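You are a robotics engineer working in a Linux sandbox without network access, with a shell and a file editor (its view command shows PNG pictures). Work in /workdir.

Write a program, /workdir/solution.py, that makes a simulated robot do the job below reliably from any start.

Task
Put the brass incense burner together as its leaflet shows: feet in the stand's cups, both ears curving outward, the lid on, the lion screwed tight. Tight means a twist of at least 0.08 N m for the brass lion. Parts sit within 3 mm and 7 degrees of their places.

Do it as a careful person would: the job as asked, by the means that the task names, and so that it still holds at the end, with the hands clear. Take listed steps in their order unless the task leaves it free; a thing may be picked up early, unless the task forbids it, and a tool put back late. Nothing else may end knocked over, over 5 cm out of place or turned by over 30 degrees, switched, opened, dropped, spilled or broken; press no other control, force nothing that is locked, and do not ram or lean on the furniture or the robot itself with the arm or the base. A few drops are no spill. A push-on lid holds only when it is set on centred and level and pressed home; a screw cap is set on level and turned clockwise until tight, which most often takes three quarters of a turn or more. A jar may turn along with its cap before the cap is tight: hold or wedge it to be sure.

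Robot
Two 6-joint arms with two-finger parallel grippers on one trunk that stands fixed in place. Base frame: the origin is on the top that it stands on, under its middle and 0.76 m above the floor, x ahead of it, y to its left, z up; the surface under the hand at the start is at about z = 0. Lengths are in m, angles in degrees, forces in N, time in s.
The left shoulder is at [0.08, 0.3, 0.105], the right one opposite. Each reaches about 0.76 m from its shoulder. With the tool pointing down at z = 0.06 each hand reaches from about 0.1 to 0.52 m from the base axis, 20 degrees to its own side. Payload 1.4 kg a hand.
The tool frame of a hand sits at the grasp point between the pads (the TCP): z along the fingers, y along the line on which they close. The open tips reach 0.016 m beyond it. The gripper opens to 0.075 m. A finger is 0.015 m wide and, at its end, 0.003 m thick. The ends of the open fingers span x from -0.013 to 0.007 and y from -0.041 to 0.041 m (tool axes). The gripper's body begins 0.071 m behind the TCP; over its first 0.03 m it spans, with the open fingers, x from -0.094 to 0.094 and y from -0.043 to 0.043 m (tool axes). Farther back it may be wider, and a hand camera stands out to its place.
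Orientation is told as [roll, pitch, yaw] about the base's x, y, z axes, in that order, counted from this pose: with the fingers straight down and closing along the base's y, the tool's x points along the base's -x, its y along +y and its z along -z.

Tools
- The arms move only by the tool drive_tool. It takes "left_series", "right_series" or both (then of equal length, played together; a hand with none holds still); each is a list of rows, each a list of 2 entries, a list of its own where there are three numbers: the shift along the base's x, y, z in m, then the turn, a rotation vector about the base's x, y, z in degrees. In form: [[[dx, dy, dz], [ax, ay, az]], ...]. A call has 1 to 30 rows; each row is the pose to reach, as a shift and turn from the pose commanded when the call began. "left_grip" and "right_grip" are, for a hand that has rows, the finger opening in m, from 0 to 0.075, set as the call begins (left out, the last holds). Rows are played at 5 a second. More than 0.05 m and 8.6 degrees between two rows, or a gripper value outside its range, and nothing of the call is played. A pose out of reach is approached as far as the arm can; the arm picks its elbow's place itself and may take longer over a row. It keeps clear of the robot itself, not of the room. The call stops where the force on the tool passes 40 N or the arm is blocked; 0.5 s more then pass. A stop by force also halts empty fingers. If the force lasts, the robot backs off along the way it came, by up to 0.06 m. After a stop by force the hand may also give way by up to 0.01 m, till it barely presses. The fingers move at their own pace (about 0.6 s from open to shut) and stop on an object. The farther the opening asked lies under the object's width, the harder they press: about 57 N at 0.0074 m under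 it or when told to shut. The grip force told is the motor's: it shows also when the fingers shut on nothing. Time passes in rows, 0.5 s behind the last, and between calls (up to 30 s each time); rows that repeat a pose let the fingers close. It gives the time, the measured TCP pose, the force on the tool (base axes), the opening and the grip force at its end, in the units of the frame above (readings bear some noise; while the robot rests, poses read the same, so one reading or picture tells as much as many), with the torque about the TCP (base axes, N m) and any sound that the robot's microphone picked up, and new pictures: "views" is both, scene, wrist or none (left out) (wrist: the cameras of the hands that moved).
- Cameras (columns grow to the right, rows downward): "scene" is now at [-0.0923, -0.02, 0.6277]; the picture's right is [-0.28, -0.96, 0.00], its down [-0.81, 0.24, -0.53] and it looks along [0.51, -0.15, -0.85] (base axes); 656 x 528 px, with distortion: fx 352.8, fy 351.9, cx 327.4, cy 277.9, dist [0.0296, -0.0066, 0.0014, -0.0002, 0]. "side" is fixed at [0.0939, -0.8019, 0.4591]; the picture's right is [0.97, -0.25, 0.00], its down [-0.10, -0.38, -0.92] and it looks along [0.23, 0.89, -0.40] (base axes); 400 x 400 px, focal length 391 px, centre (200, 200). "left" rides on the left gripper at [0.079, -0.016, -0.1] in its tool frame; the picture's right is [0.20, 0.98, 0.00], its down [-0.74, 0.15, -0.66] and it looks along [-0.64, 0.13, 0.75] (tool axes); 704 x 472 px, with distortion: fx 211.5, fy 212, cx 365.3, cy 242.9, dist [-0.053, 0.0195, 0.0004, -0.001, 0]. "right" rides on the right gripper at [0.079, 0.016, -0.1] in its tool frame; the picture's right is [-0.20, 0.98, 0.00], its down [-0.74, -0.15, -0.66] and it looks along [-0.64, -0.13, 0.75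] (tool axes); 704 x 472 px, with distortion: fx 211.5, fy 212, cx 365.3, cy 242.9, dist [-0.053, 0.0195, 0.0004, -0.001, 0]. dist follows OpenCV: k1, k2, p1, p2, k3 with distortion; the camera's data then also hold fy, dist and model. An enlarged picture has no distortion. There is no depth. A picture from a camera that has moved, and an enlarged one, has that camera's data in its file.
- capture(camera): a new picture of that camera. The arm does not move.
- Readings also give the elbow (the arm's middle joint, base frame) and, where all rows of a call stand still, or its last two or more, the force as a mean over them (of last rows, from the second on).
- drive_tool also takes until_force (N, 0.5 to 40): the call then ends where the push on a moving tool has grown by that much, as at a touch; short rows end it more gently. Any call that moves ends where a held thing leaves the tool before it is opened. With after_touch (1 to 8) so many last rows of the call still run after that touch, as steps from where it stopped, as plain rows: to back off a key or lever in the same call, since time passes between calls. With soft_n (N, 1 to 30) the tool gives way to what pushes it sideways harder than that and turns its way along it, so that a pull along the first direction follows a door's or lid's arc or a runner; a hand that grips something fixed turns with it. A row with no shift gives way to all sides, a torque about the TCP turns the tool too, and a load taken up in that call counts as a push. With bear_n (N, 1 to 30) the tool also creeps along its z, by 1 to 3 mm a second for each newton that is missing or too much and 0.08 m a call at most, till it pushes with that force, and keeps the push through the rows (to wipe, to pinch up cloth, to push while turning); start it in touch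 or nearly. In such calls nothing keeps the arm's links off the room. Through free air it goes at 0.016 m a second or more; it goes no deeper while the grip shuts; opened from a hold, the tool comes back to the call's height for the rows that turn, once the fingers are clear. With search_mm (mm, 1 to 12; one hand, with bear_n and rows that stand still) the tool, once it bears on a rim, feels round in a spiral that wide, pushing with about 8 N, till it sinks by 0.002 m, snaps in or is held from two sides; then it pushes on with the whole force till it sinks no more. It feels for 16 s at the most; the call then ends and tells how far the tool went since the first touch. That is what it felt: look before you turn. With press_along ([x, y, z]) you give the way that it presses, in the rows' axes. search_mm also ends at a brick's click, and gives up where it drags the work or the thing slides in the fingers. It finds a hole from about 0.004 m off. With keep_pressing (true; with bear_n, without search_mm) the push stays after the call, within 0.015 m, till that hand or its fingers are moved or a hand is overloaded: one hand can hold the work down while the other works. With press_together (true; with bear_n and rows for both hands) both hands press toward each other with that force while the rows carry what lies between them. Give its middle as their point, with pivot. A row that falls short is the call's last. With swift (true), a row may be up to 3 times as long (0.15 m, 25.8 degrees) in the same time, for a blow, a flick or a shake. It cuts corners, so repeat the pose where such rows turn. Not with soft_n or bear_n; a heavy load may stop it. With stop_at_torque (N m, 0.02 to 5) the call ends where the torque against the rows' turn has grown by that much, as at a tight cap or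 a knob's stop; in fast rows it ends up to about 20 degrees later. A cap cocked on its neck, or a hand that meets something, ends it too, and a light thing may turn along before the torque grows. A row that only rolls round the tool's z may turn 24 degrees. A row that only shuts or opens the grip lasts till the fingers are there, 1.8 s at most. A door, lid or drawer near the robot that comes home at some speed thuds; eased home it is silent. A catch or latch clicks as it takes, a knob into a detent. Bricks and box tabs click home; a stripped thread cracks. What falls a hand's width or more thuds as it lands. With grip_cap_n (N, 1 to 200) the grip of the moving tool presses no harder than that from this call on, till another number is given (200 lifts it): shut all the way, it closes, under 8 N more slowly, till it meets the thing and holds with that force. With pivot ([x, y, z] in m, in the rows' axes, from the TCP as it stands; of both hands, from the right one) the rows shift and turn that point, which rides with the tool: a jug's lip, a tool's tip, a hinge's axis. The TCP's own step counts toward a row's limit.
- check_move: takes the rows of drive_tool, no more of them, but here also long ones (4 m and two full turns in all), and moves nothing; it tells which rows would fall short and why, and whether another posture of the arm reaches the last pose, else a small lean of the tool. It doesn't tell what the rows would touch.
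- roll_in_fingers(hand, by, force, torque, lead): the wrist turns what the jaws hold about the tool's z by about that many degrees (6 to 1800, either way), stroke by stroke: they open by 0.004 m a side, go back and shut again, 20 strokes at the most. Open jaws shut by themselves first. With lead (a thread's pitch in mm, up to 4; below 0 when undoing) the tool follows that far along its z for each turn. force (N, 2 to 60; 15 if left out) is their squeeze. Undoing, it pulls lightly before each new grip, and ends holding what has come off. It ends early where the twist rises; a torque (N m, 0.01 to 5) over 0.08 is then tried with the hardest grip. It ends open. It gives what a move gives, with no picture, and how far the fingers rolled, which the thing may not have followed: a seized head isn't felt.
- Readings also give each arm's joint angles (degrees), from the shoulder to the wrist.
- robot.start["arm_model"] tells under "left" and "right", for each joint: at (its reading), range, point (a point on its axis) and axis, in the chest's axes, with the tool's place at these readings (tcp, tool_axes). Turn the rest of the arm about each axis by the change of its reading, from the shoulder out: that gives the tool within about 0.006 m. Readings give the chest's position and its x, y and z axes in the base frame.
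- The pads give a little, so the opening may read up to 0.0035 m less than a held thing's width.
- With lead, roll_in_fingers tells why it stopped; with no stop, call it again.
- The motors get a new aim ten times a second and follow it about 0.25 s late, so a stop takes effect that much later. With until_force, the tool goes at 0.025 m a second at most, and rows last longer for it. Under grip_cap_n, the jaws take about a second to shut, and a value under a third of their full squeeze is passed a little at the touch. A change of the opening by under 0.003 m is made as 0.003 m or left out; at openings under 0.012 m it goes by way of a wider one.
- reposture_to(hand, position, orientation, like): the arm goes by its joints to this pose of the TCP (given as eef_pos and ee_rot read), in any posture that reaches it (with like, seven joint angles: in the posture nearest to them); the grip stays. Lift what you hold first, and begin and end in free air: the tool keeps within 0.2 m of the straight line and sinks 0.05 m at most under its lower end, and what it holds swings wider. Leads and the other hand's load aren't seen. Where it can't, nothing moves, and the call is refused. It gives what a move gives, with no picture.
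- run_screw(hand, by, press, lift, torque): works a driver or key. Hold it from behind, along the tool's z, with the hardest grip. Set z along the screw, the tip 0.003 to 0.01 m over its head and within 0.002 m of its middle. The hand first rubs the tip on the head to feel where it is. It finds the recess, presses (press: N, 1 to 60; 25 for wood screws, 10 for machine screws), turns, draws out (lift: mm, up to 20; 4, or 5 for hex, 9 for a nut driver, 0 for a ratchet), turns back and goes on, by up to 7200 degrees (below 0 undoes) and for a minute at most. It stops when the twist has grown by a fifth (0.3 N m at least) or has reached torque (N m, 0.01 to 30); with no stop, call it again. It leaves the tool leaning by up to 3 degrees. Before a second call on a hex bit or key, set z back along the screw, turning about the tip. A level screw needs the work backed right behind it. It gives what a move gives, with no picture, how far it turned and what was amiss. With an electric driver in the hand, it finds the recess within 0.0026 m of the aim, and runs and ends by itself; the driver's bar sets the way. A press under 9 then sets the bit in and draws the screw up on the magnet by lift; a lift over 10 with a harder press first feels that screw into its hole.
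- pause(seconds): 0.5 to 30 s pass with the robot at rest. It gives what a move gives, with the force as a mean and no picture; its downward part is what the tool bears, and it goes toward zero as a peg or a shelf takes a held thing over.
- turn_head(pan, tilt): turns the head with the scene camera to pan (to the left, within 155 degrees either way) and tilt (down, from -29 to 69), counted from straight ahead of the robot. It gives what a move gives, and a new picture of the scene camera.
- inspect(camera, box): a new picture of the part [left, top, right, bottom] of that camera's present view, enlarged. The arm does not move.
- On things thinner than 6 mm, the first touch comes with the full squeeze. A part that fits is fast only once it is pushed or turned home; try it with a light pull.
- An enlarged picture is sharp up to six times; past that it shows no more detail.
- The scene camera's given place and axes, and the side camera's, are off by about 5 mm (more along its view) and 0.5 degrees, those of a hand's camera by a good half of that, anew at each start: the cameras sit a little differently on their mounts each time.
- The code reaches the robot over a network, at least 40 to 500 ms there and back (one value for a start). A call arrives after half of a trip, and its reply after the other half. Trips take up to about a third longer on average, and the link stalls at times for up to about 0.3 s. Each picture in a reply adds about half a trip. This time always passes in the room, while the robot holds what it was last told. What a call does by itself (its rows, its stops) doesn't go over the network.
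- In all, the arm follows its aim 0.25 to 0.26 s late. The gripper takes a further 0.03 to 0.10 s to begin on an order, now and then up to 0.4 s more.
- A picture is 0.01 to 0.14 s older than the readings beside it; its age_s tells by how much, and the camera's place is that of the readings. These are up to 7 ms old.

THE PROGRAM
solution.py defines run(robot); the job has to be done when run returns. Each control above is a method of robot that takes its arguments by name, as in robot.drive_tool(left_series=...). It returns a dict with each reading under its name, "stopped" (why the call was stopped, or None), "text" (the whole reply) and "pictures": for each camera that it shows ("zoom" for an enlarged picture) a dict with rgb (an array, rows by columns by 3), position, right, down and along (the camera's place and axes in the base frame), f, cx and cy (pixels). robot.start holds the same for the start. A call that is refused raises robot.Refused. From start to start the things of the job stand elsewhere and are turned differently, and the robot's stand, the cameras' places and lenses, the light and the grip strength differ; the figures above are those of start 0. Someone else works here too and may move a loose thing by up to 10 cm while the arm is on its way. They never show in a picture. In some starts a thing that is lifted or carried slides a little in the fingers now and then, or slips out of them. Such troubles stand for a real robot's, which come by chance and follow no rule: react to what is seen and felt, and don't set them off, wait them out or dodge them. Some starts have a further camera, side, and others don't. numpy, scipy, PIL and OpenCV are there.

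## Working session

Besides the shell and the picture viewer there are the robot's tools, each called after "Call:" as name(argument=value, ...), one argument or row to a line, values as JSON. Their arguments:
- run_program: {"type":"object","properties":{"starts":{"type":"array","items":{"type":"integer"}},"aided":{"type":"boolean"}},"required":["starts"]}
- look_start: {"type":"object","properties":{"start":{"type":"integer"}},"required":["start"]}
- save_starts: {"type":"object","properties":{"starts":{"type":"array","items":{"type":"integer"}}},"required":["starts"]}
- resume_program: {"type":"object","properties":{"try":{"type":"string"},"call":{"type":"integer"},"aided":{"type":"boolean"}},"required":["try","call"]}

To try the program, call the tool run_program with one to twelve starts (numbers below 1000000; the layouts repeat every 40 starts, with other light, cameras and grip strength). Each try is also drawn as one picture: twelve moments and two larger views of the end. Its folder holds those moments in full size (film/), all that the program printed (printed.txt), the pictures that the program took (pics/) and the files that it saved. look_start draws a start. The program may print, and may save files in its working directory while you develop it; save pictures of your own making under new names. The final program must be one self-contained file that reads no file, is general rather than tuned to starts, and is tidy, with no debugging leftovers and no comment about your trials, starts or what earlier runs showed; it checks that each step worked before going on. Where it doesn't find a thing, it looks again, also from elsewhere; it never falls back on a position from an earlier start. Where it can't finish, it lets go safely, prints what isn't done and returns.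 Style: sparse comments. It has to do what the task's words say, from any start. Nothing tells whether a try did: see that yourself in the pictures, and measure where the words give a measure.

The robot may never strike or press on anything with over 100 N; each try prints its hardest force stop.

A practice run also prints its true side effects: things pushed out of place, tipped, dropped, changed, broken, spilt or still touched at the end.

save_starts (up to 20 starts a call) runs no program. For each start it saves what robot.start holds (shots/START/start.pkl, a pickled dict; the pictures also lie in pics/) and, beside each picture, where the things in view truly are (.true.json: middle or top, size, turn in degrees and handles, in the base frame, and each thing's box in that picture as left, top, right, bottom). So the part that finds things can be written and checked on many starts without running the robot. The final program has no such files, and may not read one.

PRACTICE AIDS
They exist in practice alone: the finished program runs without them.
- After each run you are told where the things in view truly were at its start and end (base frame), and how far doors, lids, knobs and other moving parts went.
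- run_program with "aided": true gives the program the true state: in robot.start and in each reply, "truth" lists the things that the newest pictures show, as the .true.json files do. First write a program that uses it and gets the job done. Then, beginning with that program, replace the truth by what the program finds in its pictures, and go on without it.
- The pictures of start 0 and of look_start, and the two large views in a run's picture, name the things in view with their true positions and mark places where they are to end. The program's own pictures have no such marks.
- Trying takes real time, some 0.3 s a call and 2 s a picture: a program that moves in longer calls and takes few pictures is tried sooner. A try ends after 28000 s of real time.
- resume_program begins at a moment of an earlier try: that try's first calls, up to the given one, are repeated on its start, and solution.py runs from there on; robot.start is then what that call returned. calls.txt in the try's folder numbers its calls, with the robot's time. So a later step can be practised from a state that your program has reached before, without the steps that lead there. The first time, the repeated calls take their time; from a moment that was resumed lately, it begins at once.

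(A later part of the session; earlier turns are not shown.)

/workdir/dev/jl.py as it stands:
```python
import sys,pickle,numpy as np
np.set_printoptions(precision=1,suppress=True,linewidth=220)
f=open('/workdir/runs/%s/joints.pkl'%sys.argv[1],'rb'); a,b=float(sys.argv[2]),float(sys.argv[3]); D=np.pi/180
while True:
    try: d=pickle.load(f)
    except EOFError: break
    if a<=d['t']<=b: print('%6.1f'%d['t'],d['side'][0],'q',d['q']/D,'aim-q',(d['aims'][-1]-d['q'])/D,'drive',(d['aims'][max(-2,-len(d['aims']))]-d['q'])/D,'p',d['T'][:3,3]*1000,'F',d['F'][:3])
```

View /tmp/m.png

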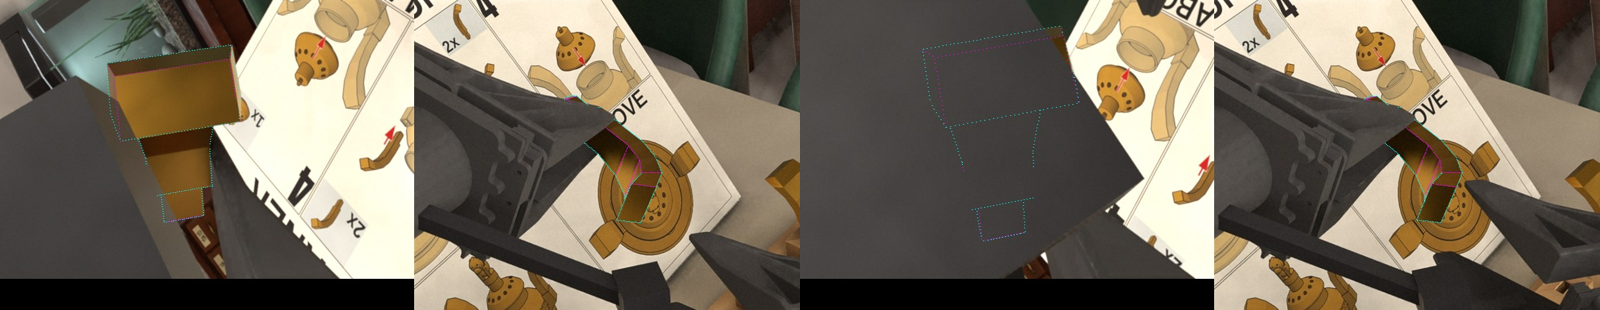

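```bash
cd /workdir/dev && grep -v "NOTE inspect\|NOTE capture" ../runs/042_start66/log.txt | awk '$1>=400 && $1<=1100' | cut -c1-200 | head -150; grep -h NOTE ../runs/042_start*/log.txt | grep -v "NOTE inspect\|NOTE capture" | cut -c6-100 | sort | uniq -c | sort -rn | head -20
```

```text
 416   glance r staS0.74 lidS0.86 bloS0.65 lioS0.65 0.2s
 420    carried gap 29.0
 420  look 32 r ok x1 bowl:0.59/0.62 stand:-1.00/0.72 ear:0.59/0.84 ear:0.58/0.70 hand [ 1.5  1.1 -1.9 -0.   1.5  0.2] subj [-0.  -0.   0.6  0.3] hold [ 0.   0.3 -0.1 -2.5 -0.1 -0.7] 0.3s
 430  look 33 r ok x1 bowl:0.53/0.62 stand:-1.00/0.73 ear:0.59/0.84 ear:0.61/0.68 hand [ 0.5 -0.7 -0.9  0.   0.4 -0.3] subj [-0.2  0.  -0.3 -0.1] hold [ 0.   0.1 -0.1 -0.5  0.  -0.1] 0.4s
 440  look 34 r ok x1 bowl:0.61/0.62 stand:-1.00/0.72 ear:0.66/0.85 ear:0.61/0.66 hand [ 0.6 -0.3 -0.   0.  -0.  -0.2] subj [ 0.2 -0.   0.   0. ] hold [ 0.  -0.1 -0.   0.1 -0.  -0. ] 0.4s
 440   align [ 0.8  0.  -1.2 -0.2  0.1 -0.7]
 448  look 35 r ok x1 bowl:0.55/0.62 stand:-1.00/0.75 ear:0.57/0.84 ear:0.60/0.73 hand [-0.6  0.7 -0.1  0.1  0.1  0.2] subj [ 0.1  0.  -0.2  0. ] hold [ 0.   0.1 -0.3  0.1  0.4  0.1] 0.4s
 448   lower False [-0.8  1.8 16.   0.3 -0.7  0.2]
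 448  look 36 r ok x1 bowl:0.56/0.62 stand:-1.00/0.74 ear:0.56/0.85 ear:0.60/0.73 hand [ 0.   0.3 -0.1  0.  -0.   0. ] subj [ 0.  0. -0. -0.] hold [ 0.  -0.  -0.1  0.   0.   0. ] 0.4s
 460  look 37 r ok x1 bowl:0.60/0.64 stand:-1.00/0.73 ear:0.65/0.84 ear:0.61/0.68 hand [ 0.5 -0.4  0.  -0.   0.1 -0.2] subj [-0.1 -0.   0.2 -0.1] hold [ 0.1  0.1 -0.2  0.1  0.1  0.1] 0.3s
 460   align [-0.3 -0.   0.  -0.3 -0.1 -0.4]
 468  look 38 r ok x1 bowl:0.55/0.63 stand:-1.00/0.74 ear:0.56/0.84 ear:0.60/0.74 hand [-0.5  0.5 -0.1  0.   0.1  0.1] subj [ 0.1  0.  -0.2  0.1] hold [-0.  -0.   0.   0.1  0.1 -0. ] 0.4s
 468   lower False [-0.7  2.  16.3  0.6 -1.   0.2]
 468  look 39 r ok x1 bowl:0.54/0.62 stand:-1.00/0.74 ear:0.56/0.84 ear:0.60/0.74 hand [ 0.   0.2 -0.   0.   0.   0. ] subj [-0.  0.  0. -0.] hold [ 0.   0.  -0.1  0.   0.  -0. ] 0.3s
 479  look 40 r ok x1 bowl:0.59/0.63 stand:-1.00/0.73 ear:0.61/0.84 ear:0.63/0.69 hand [-0.3  0.3 -0.2  0.1  0.2  0. ] subj [-0.1  0.   0.1 -0.1] hold [ 0.  -0.  -0.   0.1  0.   0. ] 0.4s
 479   align [-0.1  0.6 -0.8 -0.   0.2 -0.1]
 490  look 41 r ok x1 bowl:0.53/0.64 stand:-1.00/0.74 ear:0.58/0.85 ear:0.62/0.76 hand [ 0.7 -0.6  0.2 -0.1 -0.  -0.2] subj [ 0.2  0.2 -0.   0.2] hold [ 0.3  0.3 -1.  -0.   0.9  0.2] 0.4s
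 490   lower False [ 0.9  0.8 14.8  0.2 -1.2  0. ]
 490  look 42 r ok x1 bowl:0.52/0.63 stand:-1.00/0.74 ear:0.60/0.84 ear:0.61/0.77 hand [ 0.  -0.2  0.  -0.   0.   0. ] subj [-0.  0.  0.  0.] hold [ 0.   0.  -0.1  0.   0.1  0. ] 0.4s
 501  look 43 r ok x1 bowl:0.61/0.64 stand:-1.00/0.73 ear:0.62/0.85 ear:0.63/0.68 hand [ 0.  -0.4 -0.2 -0.   0.2  0. ] subj [-0.1  0.1  0.   0.1] hold [-0. -0.  0. -0. -0.  0.] 0.4s
 501   align [ 0.4  0.4  1.   0.2 -0.  -0.5]
 509  look 44 r ok x1 bowl:0.55/0.64 stand:-1.00/0.73 ear:0.57/0.84 ear:0.61/0.76 hand [-0.4  0.2  0.1  0.   0.   0.1] subj [ 0.2 -0.  -0.1 -0.1] hold [-0.  -0.  -0.   0.1  0.1  0.1] 0.4s
 509   lower False [ 0.8  1.7 16.3  0.4 -1.   0.2]
 509  look 45 r ok x1 bowl:0.54/0.63 stand:-1.00/0.73 ear:0.58/0.84 ear:0.61/0.75 hand [-0.   0.1  0.   0.   0.  -0. ] subj [-0.1  0.  -0.   0. ] hold [-0.  0. -0. -0.  0. -0.] 0.3s
 521  look 46 r ok x1 bowl:0.59/0.64 stand:-1.00/0.73 ear:0.60/0.84 ear:0.62/0.67 hand [-0.   0.3 -0.1  0.   0.1 -0. ] subj [-0.   0.   0.   0.1] hold [ 0.1 -0.  -0.1  0.  -0.  -0. ] 0.3s
 521   align [ 0.6 -0.3 -0.2 -0.3 -0.2 -0.4]
 529  look 47 r ok x1 bowl:0.57/0.64 stand:-1.00/0.74 ear:0.59/0.85 ear:0.62/0.76 hand [-0.6  0.7 -0.1  0.   0.1  0.2] subj [ 0.1 -0.  -0.1 -0.1] hold [-0.1 -0.   0.1  0.   0.1  0. ] 0.3s
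 529   lower False [ 2.5  1.6 16.7  0.7 -1.5  0.1]
 529 TROUBLE the ear does not go into its place @ seat<g<deliver<advance<g
 529 withdraw
 538   glance r staS0.74 lidS0.86 bloS0.67 lioS0.67 0.2s
 549    carried gap 29.0
 549 overview 0.4s stand [329.9  32.4  17.2] d[ -0.  -0. -10.] bowl [330.   32.6  78.7] d[  0.  -0. -10.] lid [272.  170.6  25. ] d[  0.   0. -10.] block [ 439.4 -136.7   13.9] d[ -0.   0. -10.] ear [
 549 checkpoint 05 call 299
 549 MOVE ear 1.7 r w30 z58 t18>92 0s
 549 seat right
 563   glance r staS0.75 lidS0.86 bloS0.65 lioS0.66 0.2s
 566    carried gap 29.0
 566  look 48 r ok x1 bowl:0.62/0.65 stand:-1.00/0.70 ear:0.75/0.85 ear:0.60/0.67 hand [-0.2  0.1 -0.1  0.1  0.6 -0. ] subj [-0.1  0.1  0.2 -0. ] hold [ 0.1  0.  -0.2  0.1  0.1  0. ] 0.4s
 577  look 49 r ok x1 bowl:0.57/0.64 stand:-1.00/0.74 ear:0.61/0.85 ear:0.64/0.68 hand [-0.1  0.2 -0.2 -0.   0.1 -0. ] subj [ 0.1  0.  -0.   0.2] hold [-0.  -0.   0.1 -0.1 -0.1 -0.1] 0.4s
 577   align [ 0.   0.4 -0.1  0.1  0.  -0.3]
 596  look 50 r ok x1 bowl:0.42/0.64 stand:-1.00/0.74 ear:0.41/0.85 ear:0.58/0.82 hand [ 0.1 -0.1  0.3  0.1  0.2  0. ] subj [-0.1 -0.1  0.1 -0.2] hold [ 0.3  0.  -0.6  0.   0.3 -0. ] 0.4s
 596   lower True [ 0.3  0.2 -0.1  0.3 -0.6  0.3]
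 604  look 51 r ok x1 ear:0.64/0.80 stand:-1.00/0.74 bowl:0.54/0.64 ear:0.58/0.85 hand [-0.6  0.6 -0.2  0.1  0.4  0.1] subj [-0.1 -0.6  0.3 -0.4] 0.3s
 604   sit ear True [-0.4 -0.2  0.3 -0.  -2.5 -0.1]
 613 overview 0.4s stand [329.8  32.4  17.2] d[ -0.  -0. -10.] bowl [330.   32.6  78.7] d[  0.  -0. -10.] lid [272.  170.5  25. ] d[  0.   0. -10.] block [ 439.3 -136.3   14. ] d[ -0.   0. -10.] ear [
 613 checkpoint 06 call 333
 613 MOVE lid 0.0 r w22 z38 t52>52 4s
 629   glance r staW0.56 staS0.53 lidW0.75 lidS0.87 lioS0.67 0.3s
 632  look 52 r ok x1 lid:0.71/0.79 hand [ 0.6 -0.3 -1.2 -0.2 -0.2 -0. ] subj [-0.2  0.1  0.1 -0. ] 0.2s
 632   glance r staW0.71 lidW0.73 lioS0.68 0.2s
 637  look 53 r ok x1 lid:0.59/0.76 hand [-0.4  0.3 -0.3 -0.   0.   0.1] subj [ 0.  -0.  -0.1 -0. ] 0.2s
 645    shut right 21.0 21.8
 645   grasp lid gap 21.0 of 21.6
 649  look 54 r ok x1 lid:0.59/0.85 hand [-0.5 -0.9 -1.1 -0.2  0.1  0. ] subj [-2.2 -6.2 22.   0.1] hold [ 0.6 -0.1  1.  -0.2 -0.7  0.1] 0.1s
 649 seat right
 658    carried gap 21.0
 658  look 55 r ok x1 bowl:0.63/0.58 stand:-1.00/0.67 ear:0.90/0.86 ear:0.84/0.53 lid:0.53/0.83 hand [ 0.6 -0.   0.6 -0.  -0.2 -0. ] subj [0.3 0.2 0.3 0.1] hold [ 0.9  0.2 -1.9 -0.1  1.1  0.1] 0.6s
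 669  look 56 r ok x1 bowl:0.62/0.60 stand:-1.00/0.71 ear:0.90/0.86 ear:0.67/0.55 lid:0.49/0.79 hand [-0.8  1.2 -0.1 -0.   0.1  0.3] subj [-0.4 -0.1 -0.2 -0.1] hold [ 0.2  0.2 -0.  -0.2 -0.1  0.2] 0.4
 678  look 57 r ok x1 bowl:0.60/0.61 stand:-1.00/0.70 ear:0.90/0.87 ear:0.67/0.55 lid:0.50/0.82 hand [ 0.7 -0.7  0.1 -0.1 -0.  -0.2] subj [-0.  -0.1  0.3 -0. ] hold [ 0.1  0.  -0.1  0.1  0.1  0. ] 0.6
 678   align [-0.4 -0.1 -0.7  0.1  0.2 -0.2]
 690  look 58 r ok x1 bowl:0.53/0.60 stand:0.50/0.72 ear:0.81/0.86 ear:0.67/0.51 lid:0.60/0.84 hand [ 0.4 -0.   0.1 -0.  -0.  -0.1] subj [ 0.2  0.  -0.3  0. ] hold [ 0.2  0.2 -0.2 -0.1  0.5  0.2] 0.6s
 690   lower True [ 0.2  0.9 -0.1  0.2  0.4 -0.2]
 698  look 59 r ok x1 lid:0.64/0.84 stand:-1.00/0.73 bowl:0.65/0.59 ear:0.90/0.86 ear:0.80/0.79 hand [ 0.4 -0.5 -0.1 -0.1 -0.  -0.2] subj [-0.1 -0.1  0.3  0.2] 0.6s
 698   sit lid True [ 0.8  0.1  0.1  0.3 -0.1  0. ]
 705 overview 0.5s stand [329.8  32.4  17.3] d[ -0.  -0. -10.] bowl [329.9  32.7  78.9] d[  0.  -0. -10.] lid [329.9  33.6 149.6] d[  0.   0. -10.] block [ 439.3 -136.4   14. ] d[ -0.   0. -10.] ear [
 705 checkpoint 07 call 385
 705 MOVE lion 2.8 r w23 z4 t-13>84 3s
 721   glance r staW0.67 bloW0.57 lioW0.68 lioS0.72 0.3s
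 724  look 60 r ok x1 lion:0.70/-1.00 hand [-0.1 -1.2 -1.5 -0.2  0.1 -0.1] subj [-1.3  1.5  1.7 -0.2] 0.2s
 724   glance r staW0.69 bloW0.62 lioW0.69 0.2s
 729  look 61 r ok x1 lion:0.70/-1.00 hand [-0.1  0.  -0.3  0.   0.  -0. ] subj [-0.1  0.   0.4 -0.2] 0.2s
 737    shut right 22.1 21.8
 737   grasp lion gap 22.1 of 23.0
 741  look 62 r ok x1 lion:0.69/-1.00 hand [ 0.  0.  0.  0. -0. -0.] subj [-0.9 -2.  36.8 -0. ] hold [-1.1 -0.1 -0.3 -4.   0.5 -0.8] 0.2s
 741 seat right
 756   glance r staS0.61 0.1s
 758    carried gap 22.1
 758  look 63 r ok x1 lid:0.61/0.71 stand:-1.00/-1.00 bowl:0.25/0.64 ear:0.71/0.86 ear:0.76/-1.00 lion:0.66/0.00 hand [ 0.7  0.   0.3 -0.  -0.1 -0.1] subj [-0.   0.2  0.   0. ] hold [-0.2 -0.   0.  -0
 769  look 64 r ok x1 lid:0.55/0.71 stand:-1.00/0.53 bowl:0.52/0.54 ear:0.60/0.86 ear:0.63/-1.00 lion:0.61/0.18 hand [-0.1  0.7 -0.   0.  -0.   0. ] subj [ 0.3 -0.  -0.   0.1] hold [ 0.1 -0.   0.  -0.
 769   align [-0.2  0.1 -1.5 -0.2  0.1  0.2]
 779  look 65 r ok x1 lid:0.54/0.68 stand:-1.00/0.56 bowl:0.53/0.56 ear:0.62/0.85 ear:0.76/-1.00 lion:0.59/0.19 hand [ 0.3  0.2  0.5  0.1 -0.1 -0.1] subj [-0.1 -0.  -0.1 -0. ] hold [ 0.   0.  -0.   0.
 785  look 66 r ok x1 lid:0.54/0.68 stand:-1.00/0.55 bowl:0.58/0.56 ear:0.61/0.85 ear:0.74/-1.00 lion:0.60/0.18 hand [ 0.5 -0.3  0.2  0.  -0.1 -0.2] subj [0.1 0.  0.1 0. ] hold [-0.1 -0.   0.  -0.3  0
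 791  look 67 r ok x1 lid:0.56/0.71 stand:-1.00/0.54 bowl:0.58/0.59 ear:0.60/0.85 ear:0.57/-1.00 lion:0.61/0.23 hand [ 0.6 -0.6  0.2 -0.  -0.1 -0.2] subj [-0.1  0.   0.  -0.3] hold [-0.1 -0.   0.1 -0.
 791   lower False [ 2.   1.2  4.4  1.6 -0.9  0.1]
 791  look 68 r ok x1 lid:0.56/0.72 stand:-1.00/0.55 bowl:0.59/0.58 ear:0.60/0.85 ear:0.58/-1.00 lion:0.58/0.23 hand [ 0.2 -0.1  0.   0.  -0.1 -0. ] subj [ 0.  0. -0. -0.] hold [-0.  -0.   0.  -0.3 -0
 803  look 69 r ok x1 lid:0.53/0.66 stand:-1.00/0.53 bowl:0.54/0.59 ear:0.60/0.86 ear:0.74/-1.00 lion:0.61/0.19 hand [-0.9  1.3 -0.7 -0.1  0.1  0.4] subj [ 0.3  0.  -0.6  0.1] hold [ 0.1  0.1 -0.2 -0.
 811  look 70 r ok x1 lid:0.56/0.70 stand:-1.00/0.52 bowl:0.50/0.58 ear:0.60/0.87 ear:0.74/-1.00 lion:0.62/0.19 hand [-0.4  0.3 -0.2  0.   0.   0. ] subj [ 0.3  0.  -0.   0.1] hold [ 0.  -0.   0.  -0.
 811   align [-0.1  0.1  0.3  0.5 -0.8  0.7]
 819  look 71 r ok x1 lid:0.54/0.61 stand:-1.00/0.56 bowl:0.48/0.58 ear:0.61/0.85 ear:0.64/-1.00 lion:0.59/0.23 hand [ 0.  -0.2 -0.1  0.  -0.1 -0.1] subj [-0.4 -0.1  0.  -0.1] hold [ 0.  -0.   0.1  0.
 824  look 72 r ok x1 lid:0.54/0.60 stand:-1.00/0.54 bowl:0.58/0.59 ear:0.62/0.86 ear:0.63/-1.00 lion:0.61/0.23 hand [ 0.8 -0.7  0.6  0.1 -0.1 -0.3] subj [-0.3 -0.1  0.4 -0.1] hold [-0.1  0.   0.1 -0.
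 830  look 73 r ok x1 lid:0.56/-1.00 stand:-1.00/0.54 bowl:0.55/0.58 ear:0.63/0.85 ear:0.75/-1.00 lion:0.60/0.24 hand [ 0.3 -0.5  0.  -0.  -0.1 -0.1] subj [-0.1 -0.2 -0.2 -0.1] hold [-0.  -0.   0.1  0
 830   lower False [ 2.3  2.6  4.6  1.4 -0.8 -0.1]
 830  look 74 r ok x1 lid:0.56/-1.00 stand:-1.00/0.55 bowl:0.59/0.60 ear:0.63/0.85 ear:0.74/-1.00 lion:0.58/0.23 hand [ 0.1 -0.2 -0.  -0.  -0.   0. ] subj [ 0.2 -0.  -0.1  0. ] hold [ 0.  -0.  -0.  -0
 842  look 75 r ok x1 lid:0.55/0.58 stand:-1.00/0.54 bowl:0.46/0.58 ear:0.63/0.87 ear:0.66/-1.00 lion:0.60/0.17 hand [-0.6  1.  -0.4 -0.   0.1  0.3] subj [-0.   0.2  0.1  0. ] hold [ 0.1  0.1 -0.1 -0.
 852  look 76 r ok x1 lid:0.55/0.67 stand:-1.00/0.53 bowl:0.48/0.59 ear:0.61/0.87 ear:0.73/-1.00 lion:0.58/0.19 hand [-0.  -0.   0.   0.   0.  -0.1] subj [0.3 0.1 0.  0.1] hold [ 0.  0. -0.  0.  0.  0
 852   align [-0.4 -0.7  0.4  0.1  0.3 -0.2]
 862  look 77 r ok x1 lid:0.56/0.56 stand:-1.00/0.51 bowl:0.59/0.56 ear:0.62/0.87 ear:0.73/-1.00 lion:0.62/0.30 hand [ 0.  -0.   0.2  0.1 -0.  -0. ] subj [0.6 0.5 0.  0. ] hold [-0.  -0.1  0.1  0.2  0
 868  look 78 r ok x1 lid:0.54/-1.00 stand:-1.00/0.54 bowl:0.60/0.57 ear:0.62/0.86 ear:0.79/-1.00 lion:0.61/0.25 hand [ 0.1  0.1 -0.1  0.  -0.   0. ] subj [-1.  -1.5 -0.2  0. ] hold [ 0.1  0.1 -0.2  0
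 874  look 79 r ok x1 lid:0.54/0.69 stand:-1.00/0.56 bowl:0.57/0.56 ear:0.61/0.86 ear:0.59/-1.00 lion:0.58/0.20 hand [ 0.7 -0.7  0.5  0.1 -0.1 -0.3] subj [-0.2  0.3  0.2 -0.1] hold [-0.2 -0.1  0.2 -0.
 874   lower False [ 3.5  0.6  4.5  1.5 -0.3 -0.1]
 874  look 80 r ok x1 lid:0.56/0.69 stand:-1.00/0.56 bowl:0.57/0.56 ear:0.60/0.85 ear:0.73/-1.00 lion:0.59/0.21 hand [ 0.2 -0.1  0.   0.  -0.  -0. ] subj [ 0.1  0.  -0.   0. ] hold [-0.1 -0.   0.1  0.
 886  look 81 r ok x1 lid:0.54/0.66 stand:-1.00/0.55 bowl:0.44/0.57 ear:0.60/0.87 ear:0.62/-1.00 lion:0.60/0.22 hand [-0.9  1.1 -0.9 -0.1  0.1  0.3] subj [ 0.2  0.  -0.4  0.1] hold [ 0.2  0.1 -0.2 -0.
 894  look 82 r ok x1 lid:0.55/0.70 stand:-1.00/0.54 bowl:0.49/0.59 ear:0.61/0.86 ear:0.66/-1.00 lion:0.61/0.22 hand [-0.2  0.2 -0.2 -0.   0.  -0. ] subj [-0.1 -0.   0.2 -0.1] hold [ 0.   0.  -0.  -0.
 894   align [ 0.2  0.3  0.6  0.6 -0.2  0.5]
 902  look 83 r ok x1 lid:0.55/0.62 stand:-1.00/0.57 bowl:0.57/0.59 ear:0.61/0.86 ear:0.55/-1.00 lion:0.58/0.27 hand [ 0.9 -1.1  0.5  0.  -0.1 -0.4] subj [-0.4 -0.1  0.2 -0.1] hold [-0.1 -0.   0.2 -0.
 907  look 84 r ok x1 lid:0.54/0.56 stand:-1.00/0.57 bowl:0.60/0.58 ear:0.63/0.87 ear:0.75/-1.00 lion:0.60/0.28 hand [-0.4  0.6 -0.1  0.1  0.   0.2] subj [ 0.4  0.  -0.3  0.1] hold [ 0.   0.  -0.   0.
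 913  look 85 r ok x1 lid:0.57/0.67 stand:-1.00/0.58 bowl:0.59/0.57 ear:0.62/0.85 ear:0.74/-1.00 lion:0.60/0.21 hand [ 0.3 -0.3  0.2  0.  -0.1 -0.1] subj [-0.1  0.   0.2  0. ] hold [-0.1 -0.   0.  -0.
 913   lower False [ 3.4  1.2  4.6  1.6 -0.4 -0.1]
 913  look 86 r ok x1 lid:0.56/0.69 stand:-1.00/0.57 bowl:0.61/0.56 ear:0.61/0.86 ear:0.75/-1.00 lion:0.60/0.21 hand [ 0.1 -0.1  0.   0.  -0.  -0. ] subj [-0.  0.  0.  0.] hold [ 0.   0.   0.   0.3  0
 925  look 87 r ok x1 lid:0.53/0.70 stand:-1.00/0.54 bowl:0.49/0.59 ear:0.61/0.87 ear:0.74/-1.00 lion:0.63/0.19 hand [ 0.2 -0.3 -0.1 -0.   0.  -0.1] subj [-0.  0. -0. -0.] hold [ 0.  -0.  -0.   0.1  0
 933  look 88 r ok x1 lid:0.55/0.68 stand:-1.00/0.53 bowl:0.49/0.58 ear:0.60/0.86 ear:0.74/-1.00 lion:0.62/0.20 hand [-0.   0.2 -0.1 -0.   0.   0. ] subj [-0.2 -0.   0.1 -0.1] hold [ 0.  -0.  -0.  -0.
 933   align [ 0.1  0.1 -0.3 -0.1  0.4  0.4]
 942  look 89 r ok x1 lid:0.56/-1.00 stand:-1.00/0.57 bowl:0.61/0.59 ear:0.61/0.86 ear:0.72/-1.00 lion:0.62/0.29 hand [ 0.1 -0.4  0.   0.  -0.  -0. ] subj [ 0.2 -0.3 -0.2  0. ] hold [-0.1 -0.   0.1  0
 947  look 90 r ok x1 lid:0.56/0.57 stand:-1.00/0.57 bowl:0.59/0.55 ear:0.62/0.86 ear:0.63/-1.00 lion:0.61/0.26 hand [-0.2  0.6  0.1  0.1  0.   0.1] subj [-0.   0.2  0.1  0.2] hold [ 0.   0.  -0.1  0.
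 953  look 91 r ok x1 lid:0.56/0.67 stand:-1.00/0.56 bowl:0.59/0.55 ear:0.62/0.86 ear:0.74/-1.00 lion:0.59/0.25 hand [ 0.1  0.   0.1  0.  -0.  -0. ] subj [-0.   0.1  0.  -0.1] hold [-0.  -0.   0.   0.
 953   lower False [ 2.3  1.7  4.6  1.8 -0.3 -0.3]
 953 TROUBLE the lion does not go into its place @ seat<g<deliver<advance<g
 953 withdraw
 973    carried gap 22.1
 973 overview 0.5s stand [329.9  32.4  17.3] d[ -0.  -0. -10.] bowl [329.8  32.5  78.8] d[  0.   0. -10.] lid [329.5  32.8 149.2] d[  0.  -0. -10.] block [ 439.3 -136.4   14. ] d[ -0.   0. -10.] ear [
 973 checkpoint 08 call 544
 973 MOVE lion 3.2 r w23 z4 t20>84 2s
 973 seat right
 988   glance r staS0.65 0.1s
 990    carried gap 22.1
 990  look 92 r ok x1 lid:0.62/-1.00 stand:-1.00/-1.00 bowl:0.45/0.51 ear:0.81/0.86 ear:0.50/-1.00 lion:0.66/0.09 hand [ 0.4 -0.4  0.5  0.2 -0.  -0.2] subj [-0.1  0.2  0.1 -0.2] hold [ 0.1  0.2 -0.3  
 994  look 93 r ok x1 lid:0.56/-1.00 stand:-1.00/0.53 bowl:0.52/0.57 ear:0.72/0.86 ear:0.65/0.00 lion:0.59/0.37 hand [ 0.6 -0.4 -0.  -0.1 -0.1 -0.1] subj [-0.3 -0.1  0.  -0.1] hold [-0.1 -0.2  0.2 -0.
1003  look 94 r ok x1 lid:0.54/-1.00 stand:-1.00/0.56 bowl:0.55/0.58 ear:0.73/0.86 ear:0.72/0.00 lion:0.63/0.31 hand [-0.3  0.6 -0.2  0.1  0.   0.1] subj [ 0.4  0.1 -0.4 -0.2] hold [ 0.  -0.   0.  -0.
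1012  look 95 r ok x1 lid:0.57/-1.00 stand:-1.00/0.55 bowl:0.53/0.52 ear:0.71/0.86 ear:0.65/0.00 lion:0.62/0.32 hand [ 0.3  0.1  0.2  0.1 -0.  -0. ] subj [-0.3 -0.1  0.1 -0.1] hold [-0.1  0.   0.1  0.
1020  look 96 r ok x1 lid:0.56/-1.00 stand:-1.00/0.54 bowl:0.51/0.54 ear:0.72/0.85 ear:0.65/0.00 lion:0.59/0.33 hand [ 0.   0.1 -0.1  0.  -0.   0. ] subj [0.1 0.1 0.  0.1] hold [ 0.  -0.  -0.1 -0.  -0
1020   align [ 0.5 -0.4  0.3  0.  -0.1  0.2]
1032  look 97 r ok x1 lid:0.58/-1.00 stand:-1.00/0.57 bowl:0.66/0.51 ear:0.83/0.85 ear:0.52/0.14 lion:0.59/0.39 hand [ 0.4 -0.1  0.3  0.  -0.   0. ] subj [0.2 0.4 0.5 0.1] hold [-0.1 -0.1  0.1  0.3 -0
1032   lower True [ 0.8 -0.1  0.9 -0.1 -0.2 -0.5]
1040  look 98 r ok x1 lion:0.64/0.68 stand:-1.00/0.57 bowl:0.56/0.54 ear:0.71/0.87 ear:0.73/0.13 lid:0.59/0.73 hand [ 0.3 -0.7  0.1 -0.2  0.  -0. ] subj [-0.3  0.4 -0.2 -0. ] 0.6s
1054 overview 0.4s stand [329.8  32.4  17.3] d[ -0.  -0. -10.] bowl [329.8  32.5  78.7] d[  0.   0. -10.] lid [329.7  32.9 149.2] d[  0.   0. -10.] block [ 439.3 -136.3   14. ] d[ -0.   0. -10.] ear [
1054 checkpoint 09 call 589
1054 enter left t51 -114..27
1066  look 99 l ok x1 lid:0.59/0.81 lion:0.62/0.67 bowl:0.63/0.59 ear:0.68/0.81 ear:0.91/0.79 hand [-0.3 -0.2  0.7 -0.   0.   0.1] subj [-0.1  0.1  0.1 -0. ] 0.4s
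1066   lion head -45 yaw -145.2 vents -6.6 gap 3.23 sup 0.62 true -145.0 -108.0 0.7s
1070  look 100 l ok x1 lid:0.67/0.84 lion:0.59/-1.00 bowl:0.59/0.58 ear:0.53/0.83 ear:0.88/0.79 hand [ 0.1  0.3  0.6  0.1 -0.1  0.1] subj [-0.3 -0.   0.4 -0. ] 0.5s
1070   lion head -45 yaw -145.5 vents -7.0 gap 3.16 sup 0.60 true -145.0 -108.0 0.8s
1077  look 101 l ok x1 lid:0.63/0.75 lion:0.62/0.42 bowl:0.31/0.57 ear:0.77/0.90 ear:0.87/0.78 hand [-1.1 -0.5  0.8 -0.2  0.1 -0.2] subj [ 0.2  0.  -0.1 -0.1] 0.4s
1077   lion head -79 yaw -145.2 vents -6.5 gap 3.32 sup 0.62 true -145.0 -108.0 0.6s
1082  look 102 l ok x1 lid:0.49/0.77 lion:0.61/0.66 bowl:-1.00/0.55 ear:0.67/0.86 ear:-1.00/0.77 hand [-1.3  0.5  1.9  0.  -0.1 -0.3] subj [ 0.7  0.1 -0.6  0.3] 0.6s
1082   lion head -114 yaw -145.2 vents -6.9 gap 3.47 sup 0.62 true -145.0 -108.0 0.9s
1090  look 103 l ok x1 lid:0.62/0.85 lion:0.63/-1.00 bowl:0.60/0.59 ear:0.80/0.57 ear:0.90/0.78 hand [-0.1  0.3  0.2 -0.  -0.  -0. ] subj [-0.6 -0.1  0.4 -0.3] 0.5s
1090   lion head -31 yaw -146.3 vents -7.5 gap 3.35 sup 0.63 true -145.0 -108.0 0.7s
```

```bash
cd /workdir/dev && python3 jl.py 042_start66 436 470 | cut -c1-200; python3 jl.py 042_start66 805 875 | cut -c1-200
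```

```text
 436.9 r q [ 24.5 -18.  153.4 -49.4  39.1   2.5] aim-q [-0.  -0.3 -0.3 -1.   0.   0.1] drive [-0.  -0.3 -0.3 -0.2  0.  -0.5] p [309.2 -43.1 192.3] F [ 0.7 -0.1 -1. ]
 438.7 r q [ 24.5 -18.  153.4 -49.4  39.6   2.5] aim-q [ 0.1 -0.4 -0.2 -0.8 -0.2  0.1] drive [ 0.1 -0.4 -0.2 -0.   0.6  0.1] p [310.7 -43.4 192.4] F [ 1.4 -1.1 -1. ]
 440.4 r q [ 24.6 -17.9 153.4 -49.1  39.5   2.6] aim-q [ 0.1 -0.5 -0.4 -0.9 -0.2  0.1] drive [ 0.1 -0.5 -0.4 -0.1 -1.   0.1] p [310.1 -43.2 190.7] F [ 0.8 -0.5 -1.8]
 443.6 r q [ 24.4 -16.9 153.8 -50.7  38.5   2.9] aim-q [-0.1 -0.2 -0.  -1.4 -0.   0.1] drive [-0.4  0.5  0.6 -2.2 -0.8  0.7] p [308.8 -42.5 187.9] F [0.5 0.2 0.3]
 445.9 r q [ 24.3 -16.4 154.2 -52.   38.5   2.9] aim-q [ 0.  -0.   0.1 -1.4  0.   0.1] drive [-0.2  0.7  0.7 -2.2  0.8 -0.3] p [309.4 -43.  185.7] F [ 0.5  0.2 -0.2]
 448.2 r q [ 24.4 -16.  155.1 -54.3  38.7   3.2] aim-q [-0.   0.4 -0.1 -0.5 -0.2 -0.1] drive [-0.3  1.1  0.5 -1.2  0.6  0.5] p [308.8 -43.  185.3] F [-0.3 -0.8  1. ]
 452.6 r q [ 24.2 -17.9 153.8 -50.1  38.3   3.2] aim-q [-0.1  0.2 -0.4 -1.6  0.2  0.2] drive [-0.4 -0.6 -1.1 -0.8 -0.6  0.8] p [307.3 -44.  191.1] F [-1.6  0.3 -1.2]
 454.4 r q [ 24.3 -18.1 153.8 -49.9  39.1   2.9] aim-q [-0.  -0.  -0.3 -1.3 -0.   0.1] drive [-0.  -0.  -0.3 -1.3  0.7 -0.5] p [309.4 -44.5 191.7] F [-0.4  0.1 -1.7]
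 456.2 r q [ 24.4 -18.1 153.8 -49.9  39.2   2.8] aim-q [-0.  -0.1 -0.3 -1.2 -0.1 -0. ] drive [-0.  -0.1 -0.3 -1.2 -0.1 -0.7] p [309.2 -44.3 191.8] F [-0.4  0.1 -1. ]
 458.0 r q [ 24.4 -18.  153.8 -50.1  39.2   2.1] aim-q [-0.  -0.3 -0.3 -1.   0.   0.6] drive [-0.  -0.3 -0.3 -1.   0.  -0.1] p [309.5 -44.  191.9] F [ 0.7 -0.7 -2.3]
 459.8 r q [ 24.5 -18.  153.8 -50.1  39.3   2.7] aim-q [-0.1 -0.2 -0.4 -1.1 -0.1 -0. ] drive [-0.1 -0.2 -0.4 -1.1 -0.1  0.5] p [308.9 -43.5 191.7] F [ 0.6  0.3 -1.5]
 463.1 r q [ 24.3 -17.1 154.2 -51.7  38.6   3.1] aim-q [-0.1  0.4 -0.  -2.2 -0.   0.3] drive [-0.4  1.   0.6 -2.8 -0.8  0.8] p [308.5 -43.4 188.8] F [-1.   0.1 -1.1]
 465.5 r q [ 24.3 -16.  155.  -54.2  38.6   3.2] aim-q [-0.1  0.1 -0.2 -1.1  0.   0.2] drive [-0.4  0.8  0.4 -1.8 -0.5  0.7] p [308.8 -43.4 185.1] F [ 0.6  0.2 -0.7]
 467.9 r q [ 24.3 -15.6 155.5 -56.1  38.6   3.5] aim-q [-0.1  0.5 -0.1 -0.6  0.1 -0.1] drive [-0.4  1.1  0.5 -1.3  0.3  0.4] p [308.4 -43.1 185.3] F [-0.5 -0.6 -0.1]
 805.9 r q [ 67.4  -6.5 136.6 -34.1 134.5   6.2] aim-q [-0.1 -0.1 -0.4 -1.7 -0.  -0.2] drive [-0.1 -0.1 -0.4 -1.7  0.8 -0.2] p [320.8  31.8 191.5] F [-1.2 -1.5 -1.5]
 807.7 r q [ 67.4  -6.6 136.7 -34.3 134.3   6.5] aim-q [-0.1 -0.1 -0.6 -1.3  0.1 -0.4] drive [-0.1 -0.1 -0.6 -1.3  0.1  0.2] p [320.7  32.2 191.7] F [-1.1 -1.  -0.7]
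 809.4 r q [ 67.4  -6.6 136.6 -34.1 134.3   6.4] aim-q [-0.1 -0.1 -0.4 -1.7 -0.1 -0.6] drive [-0.1 -0.1 -0.4 -1.7 -0.1 -1.1] p [320.7  32.2 191.8] F [ 0.  -0.4 -2.4]
 811.2 r q [ 67.3  -6.6 136.6 -34.3 134.3   5.8] aim-q [-0.1 -0.1 -0.5 -1.4 -0.  -0.1] drive [-0.1 -0.1 -0.5 -1.4 -0.  -0.7] p [321.2  31.7 192. ] F [-2.  -1.7 -2. ]
 814.7 r q [ 67.4  -5.9 136.4 -33.3 134.7   6.5] aim-q [-0.   0.  -0.7 -1.5  0.3  0. ] drive [ 0.4  0.9 -1.5 -0.4  1.1  0.6] p [321.1  31.9 186.1] F [-1.  -0.9 -0.7]
 816.7 r q [ 67.3  -5.4 136.4 -34.4 135.1   6.5] aim-q [ 0.1 -0.  -0.1 -1.4 -0.  -0. ] drive [ 0.5  0.8  0.8 -2.4  0.8  0.5] p [322.7  32.6 186.5] F [-0.9 -0.6 -0.3]
 818.9 r q [ 67.4  -5.4 136.5 -34.6 135.1   6.6] aim-q [ 0.   0.  -0.  -1.4 -0.  -0.1] drive [ 0.5  0.9  0.8 -0.9  0.8  0.4] p [322.5  32.9 186.6] F [-0.7 -0.4 -0.9]
 824.0 r q [ 67.6  -5.  137.3 -37.1 135.3   6.5] aim-q [-0.1  0.1  0.1 -0.8 -0.2 -0.2] drive [ 0.4  0.9  1.  -1.8  0.6 -0.8] p [321.9  34.1 186.3] F [-1.1 -1.4 -0.8]
 830.5 r q [ 67.7  -4.9 137.1 -36.8 135.2   6.6] aim-q [-0.  -0.1  0.2 -0.7 -0.1 -0.2] drive [ 0.4  0.8  1.1 -1.7  0.7 -0.8] p [321.2  35.3 186.3] F [ 0.8 -0.1 -0.9]
 835.0 r q [ 67.8  -6.2 135.5 -31.7 135.2   7. ] aim-q [-0.2 -0.4 -0.3 -2.  -0.1 -0.3] drive [ 0.2 -1.3 -1.1 -1.  -0.9  0.2] p [319.3  33.6 189.3] F [-0.2 -1.2 -1. ]
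 836.8 r q [ 67.7  -6.1 135.5 -32.1 135.3   7. ] aim-q [-0.1 -0.2 -0.4 -1.8  0.2 -0.2] drive [-0.1 -0.2 -0.4 -2.8  1.  -0.2] p [320.2  33.2 190.4] F [-0.3 -0.9 -1.7]
 838.6 r q [ 67.7  -6.2 135.5 -32.1 135.3   7. ] aim-q [-0.1 -0.5 -0.4 -1.4  0.1  0. ] drive [-0.1 -1.4 -0.4 -0.5  0.1  0.6] p [320.3  33.2 190.6] F [ 0.3  0.7 -1.1]
 840.3 r q [ 67.6  -6.2 135.5 -31.6 135.1   7.3] aim-q [-0.  -0.6 -0.4 -1.6  0.  -0.3] drive [-0.  -1.6 -0.4 -0.6 -0.8  0.3] p [320.5  32.6 189.4] F [-0.9  1.2 -2.9]
 842.1 r q [ 67.7  -6.9 135.5 -31.6 134.6   7.3] aim-q [-0.3 -0.  -0.4 -1.7  0.3 -0.2] drive [-0.3 -1.1 -0.4 -1.7 -0.6 -0.2] p [318.6  33.7 194. ] F [-0.2  0.2  0. ]
 845.0 r q [ 67.7  -6.6 135.5 -32.  135.8   6.7] aim-q [-0.1 -0.  -0.4 -1.6 -0.  -0.2] drive [ 0.3  0.9 -0.7 -2.6  0.8 -0.8] p [320.5  31.2 193.6] F [ 0.2  0.2 -0.9]
 846.8 r q [ 67.8  -6.7 135.5 -31.7 135.3   6.8] aim-q [-0.2 -0.1 -0.4 -1.5  0.1 -0.2] drive [-0.2 -0.1 -0.4 -0.5 -0.7  0.4] p [319.4  32.3 192.8] F [ 0.   0.2 -0.4]
 848.6 r q [ 67.8  -6.7 135.5 -31.6 135.3   6.6] aim-q [-0.1 -0.2 -0.4 -1.5  0.1 -0.1] drive [-0.1 -0.2 -0.4 -0.4  0.1 -0.7] p [319.6  31.9 192.1] F [-0.1  0.4 -0.9]
 850.4 r q [ 67.8  -6.6 135.5 -31.7 135.3   7. ] aim-q [-0.2 -0.2 -0.4 -1.5  0.  -0.4] drive [-0.2 -0.2 -0.4 -1.5  0.   0.2] p [319.2  32.5 192.1] F [-0.5 -1.2 -1.8]
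 852.2 r q [ 67.7  -6.6 135.5 -31.6 135.5   7. ] aim-q [-0.  -0.2 -0.3 -1.7  0.2 -0.3] drive [-0.  -0.2 -0.3 -1.7  0.9 -0.3] p [320.1  31.6 192.4] F [-0.9 -0.9 -0.8]
 855.6 r q [ 67.8  -5.5 136.1 -33.7 135.6   6.4] aim-q [-0.2 -0.5 -0.1 -1.4 -0.  -0.1] drive [-0.1  0.5  0.7 -2.5 -0.8 -0.6] p [320.6  33.7 187.7] F [ 0.5  0.2 -0.3]
 857.9 r q [ 67.6  -5.1 136.7 -35.6 135.4   6.4] aim-q [ 0.  -0.4 -0.1 -0.6  0.2 -0.1] drive [-0.4  0.6  0.7 -1.7 -0.6  0.4] p [322.   33.9 186.7] F [ 0.8  1.7 -1.7]
 860.0 r q [ 67.8  -5.4 136.7 -34.9 135.7   6.6] aim-q [-0.2 -0.1 -0.1 -1.4 -0.2 -0.3] drive [ 0.3 -1.1  0.7 -0.4  0.6  0.2] p [320.9  32.7 186.1] F [ 0.6 -1.1 -1. ]
 862.2 r q [ 67.7  -5.  136.9 -36.3 135.6   6.2] aim-q [-0.1 -0.2 -0.  -0.6 -0.   0.1] drive [-0.1  0.8  0.8 -1.6 -0.8 -0.4] p [321.8  33.8 186.3] F [-0.6 -0.4 -1.7]
 867.5 r q [ 67.2  -5.  136.6 -35.8 134.8   6.5] aim-q [ 0.2  0.   0.1 -0.7  0.2  0. ] drive [ 0.6  1.   1.  -1.8  1.  -0.5] p [323.7  34.2 186.7] F [ 0.1  0.3 -0.8]
 873.9 r q [ 67.3  -5.4 137.6 -36.8 134.5   6.5] aim-q [ 0.2  0.1  0.2 -1.   0.4 -0.2] drive [ 0.6  1.1  1.  -2.1  1.2 -0.7] p [322.1  32.7 186.2] F [-0.2 -1.  -0.5]
```

```bash
cd /workdir/dev && for f in ../runs/04[2]_start*/log.txt ../runs/03[89]_start*/log.txt; do echo $(echo $f | cut -d/ -f3) $(grep -h "   lower \| seat \(left\|right\)" $f | awk '{ if ($2=="seat") printf " |"; else printf "%s", substr($3,1,1)}'); done
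```

```text
042_start46 |T |T |T |T |T
042_start47 |T |T |T |T |T
042_start49 |T |T |T |T |T
042_start53 |T |T |T |T |T
042_start54 |T |T |T |T |T
042_start55 |T |T |T |T |T
042_start58 |T
042_start65 |T |T |T |T |T
042_start66 |T |T |FFFFF |T |T |FFFFF |T
042_start67 |T | |T |T |T |T
042_start68 |T |T |T |T |T
042_start69 |T |T |T |T |T
038_start44 |T |T |T |T |T
038_start56 |T |T |T |T |T
038_start57 |T |T |T |T |T
038_start58 |T |FFT |T |T |T
038_start59 |T |T |T |T | |T
038_start60 |T |FFT |FT |T |T
038_start61 |T |T |T |T |T
038_start62 |FT |T | | |T |T |T
038_start63 |T |T |T |T |T
038_start64 |FFFT |T |T |T |T
039_start40 |T |T |T |T |T
039_start41 |T |T |T |T |T
039_start42 |T |T |T |T |T
039_start43 |T |T |T |T |T
039_start45 |T |T |T |T |T
039_start46 |T |FT |T |T |T
039_start47 |T |T |T |T | |T |T |T
039_start48 |T |T |T |T |T
039_start49 |T |T |T |T
039_start50 |T |T |T |T |T
039_start51 |T |T |T |T |T
039_start52 |T |T |T |T |T
```

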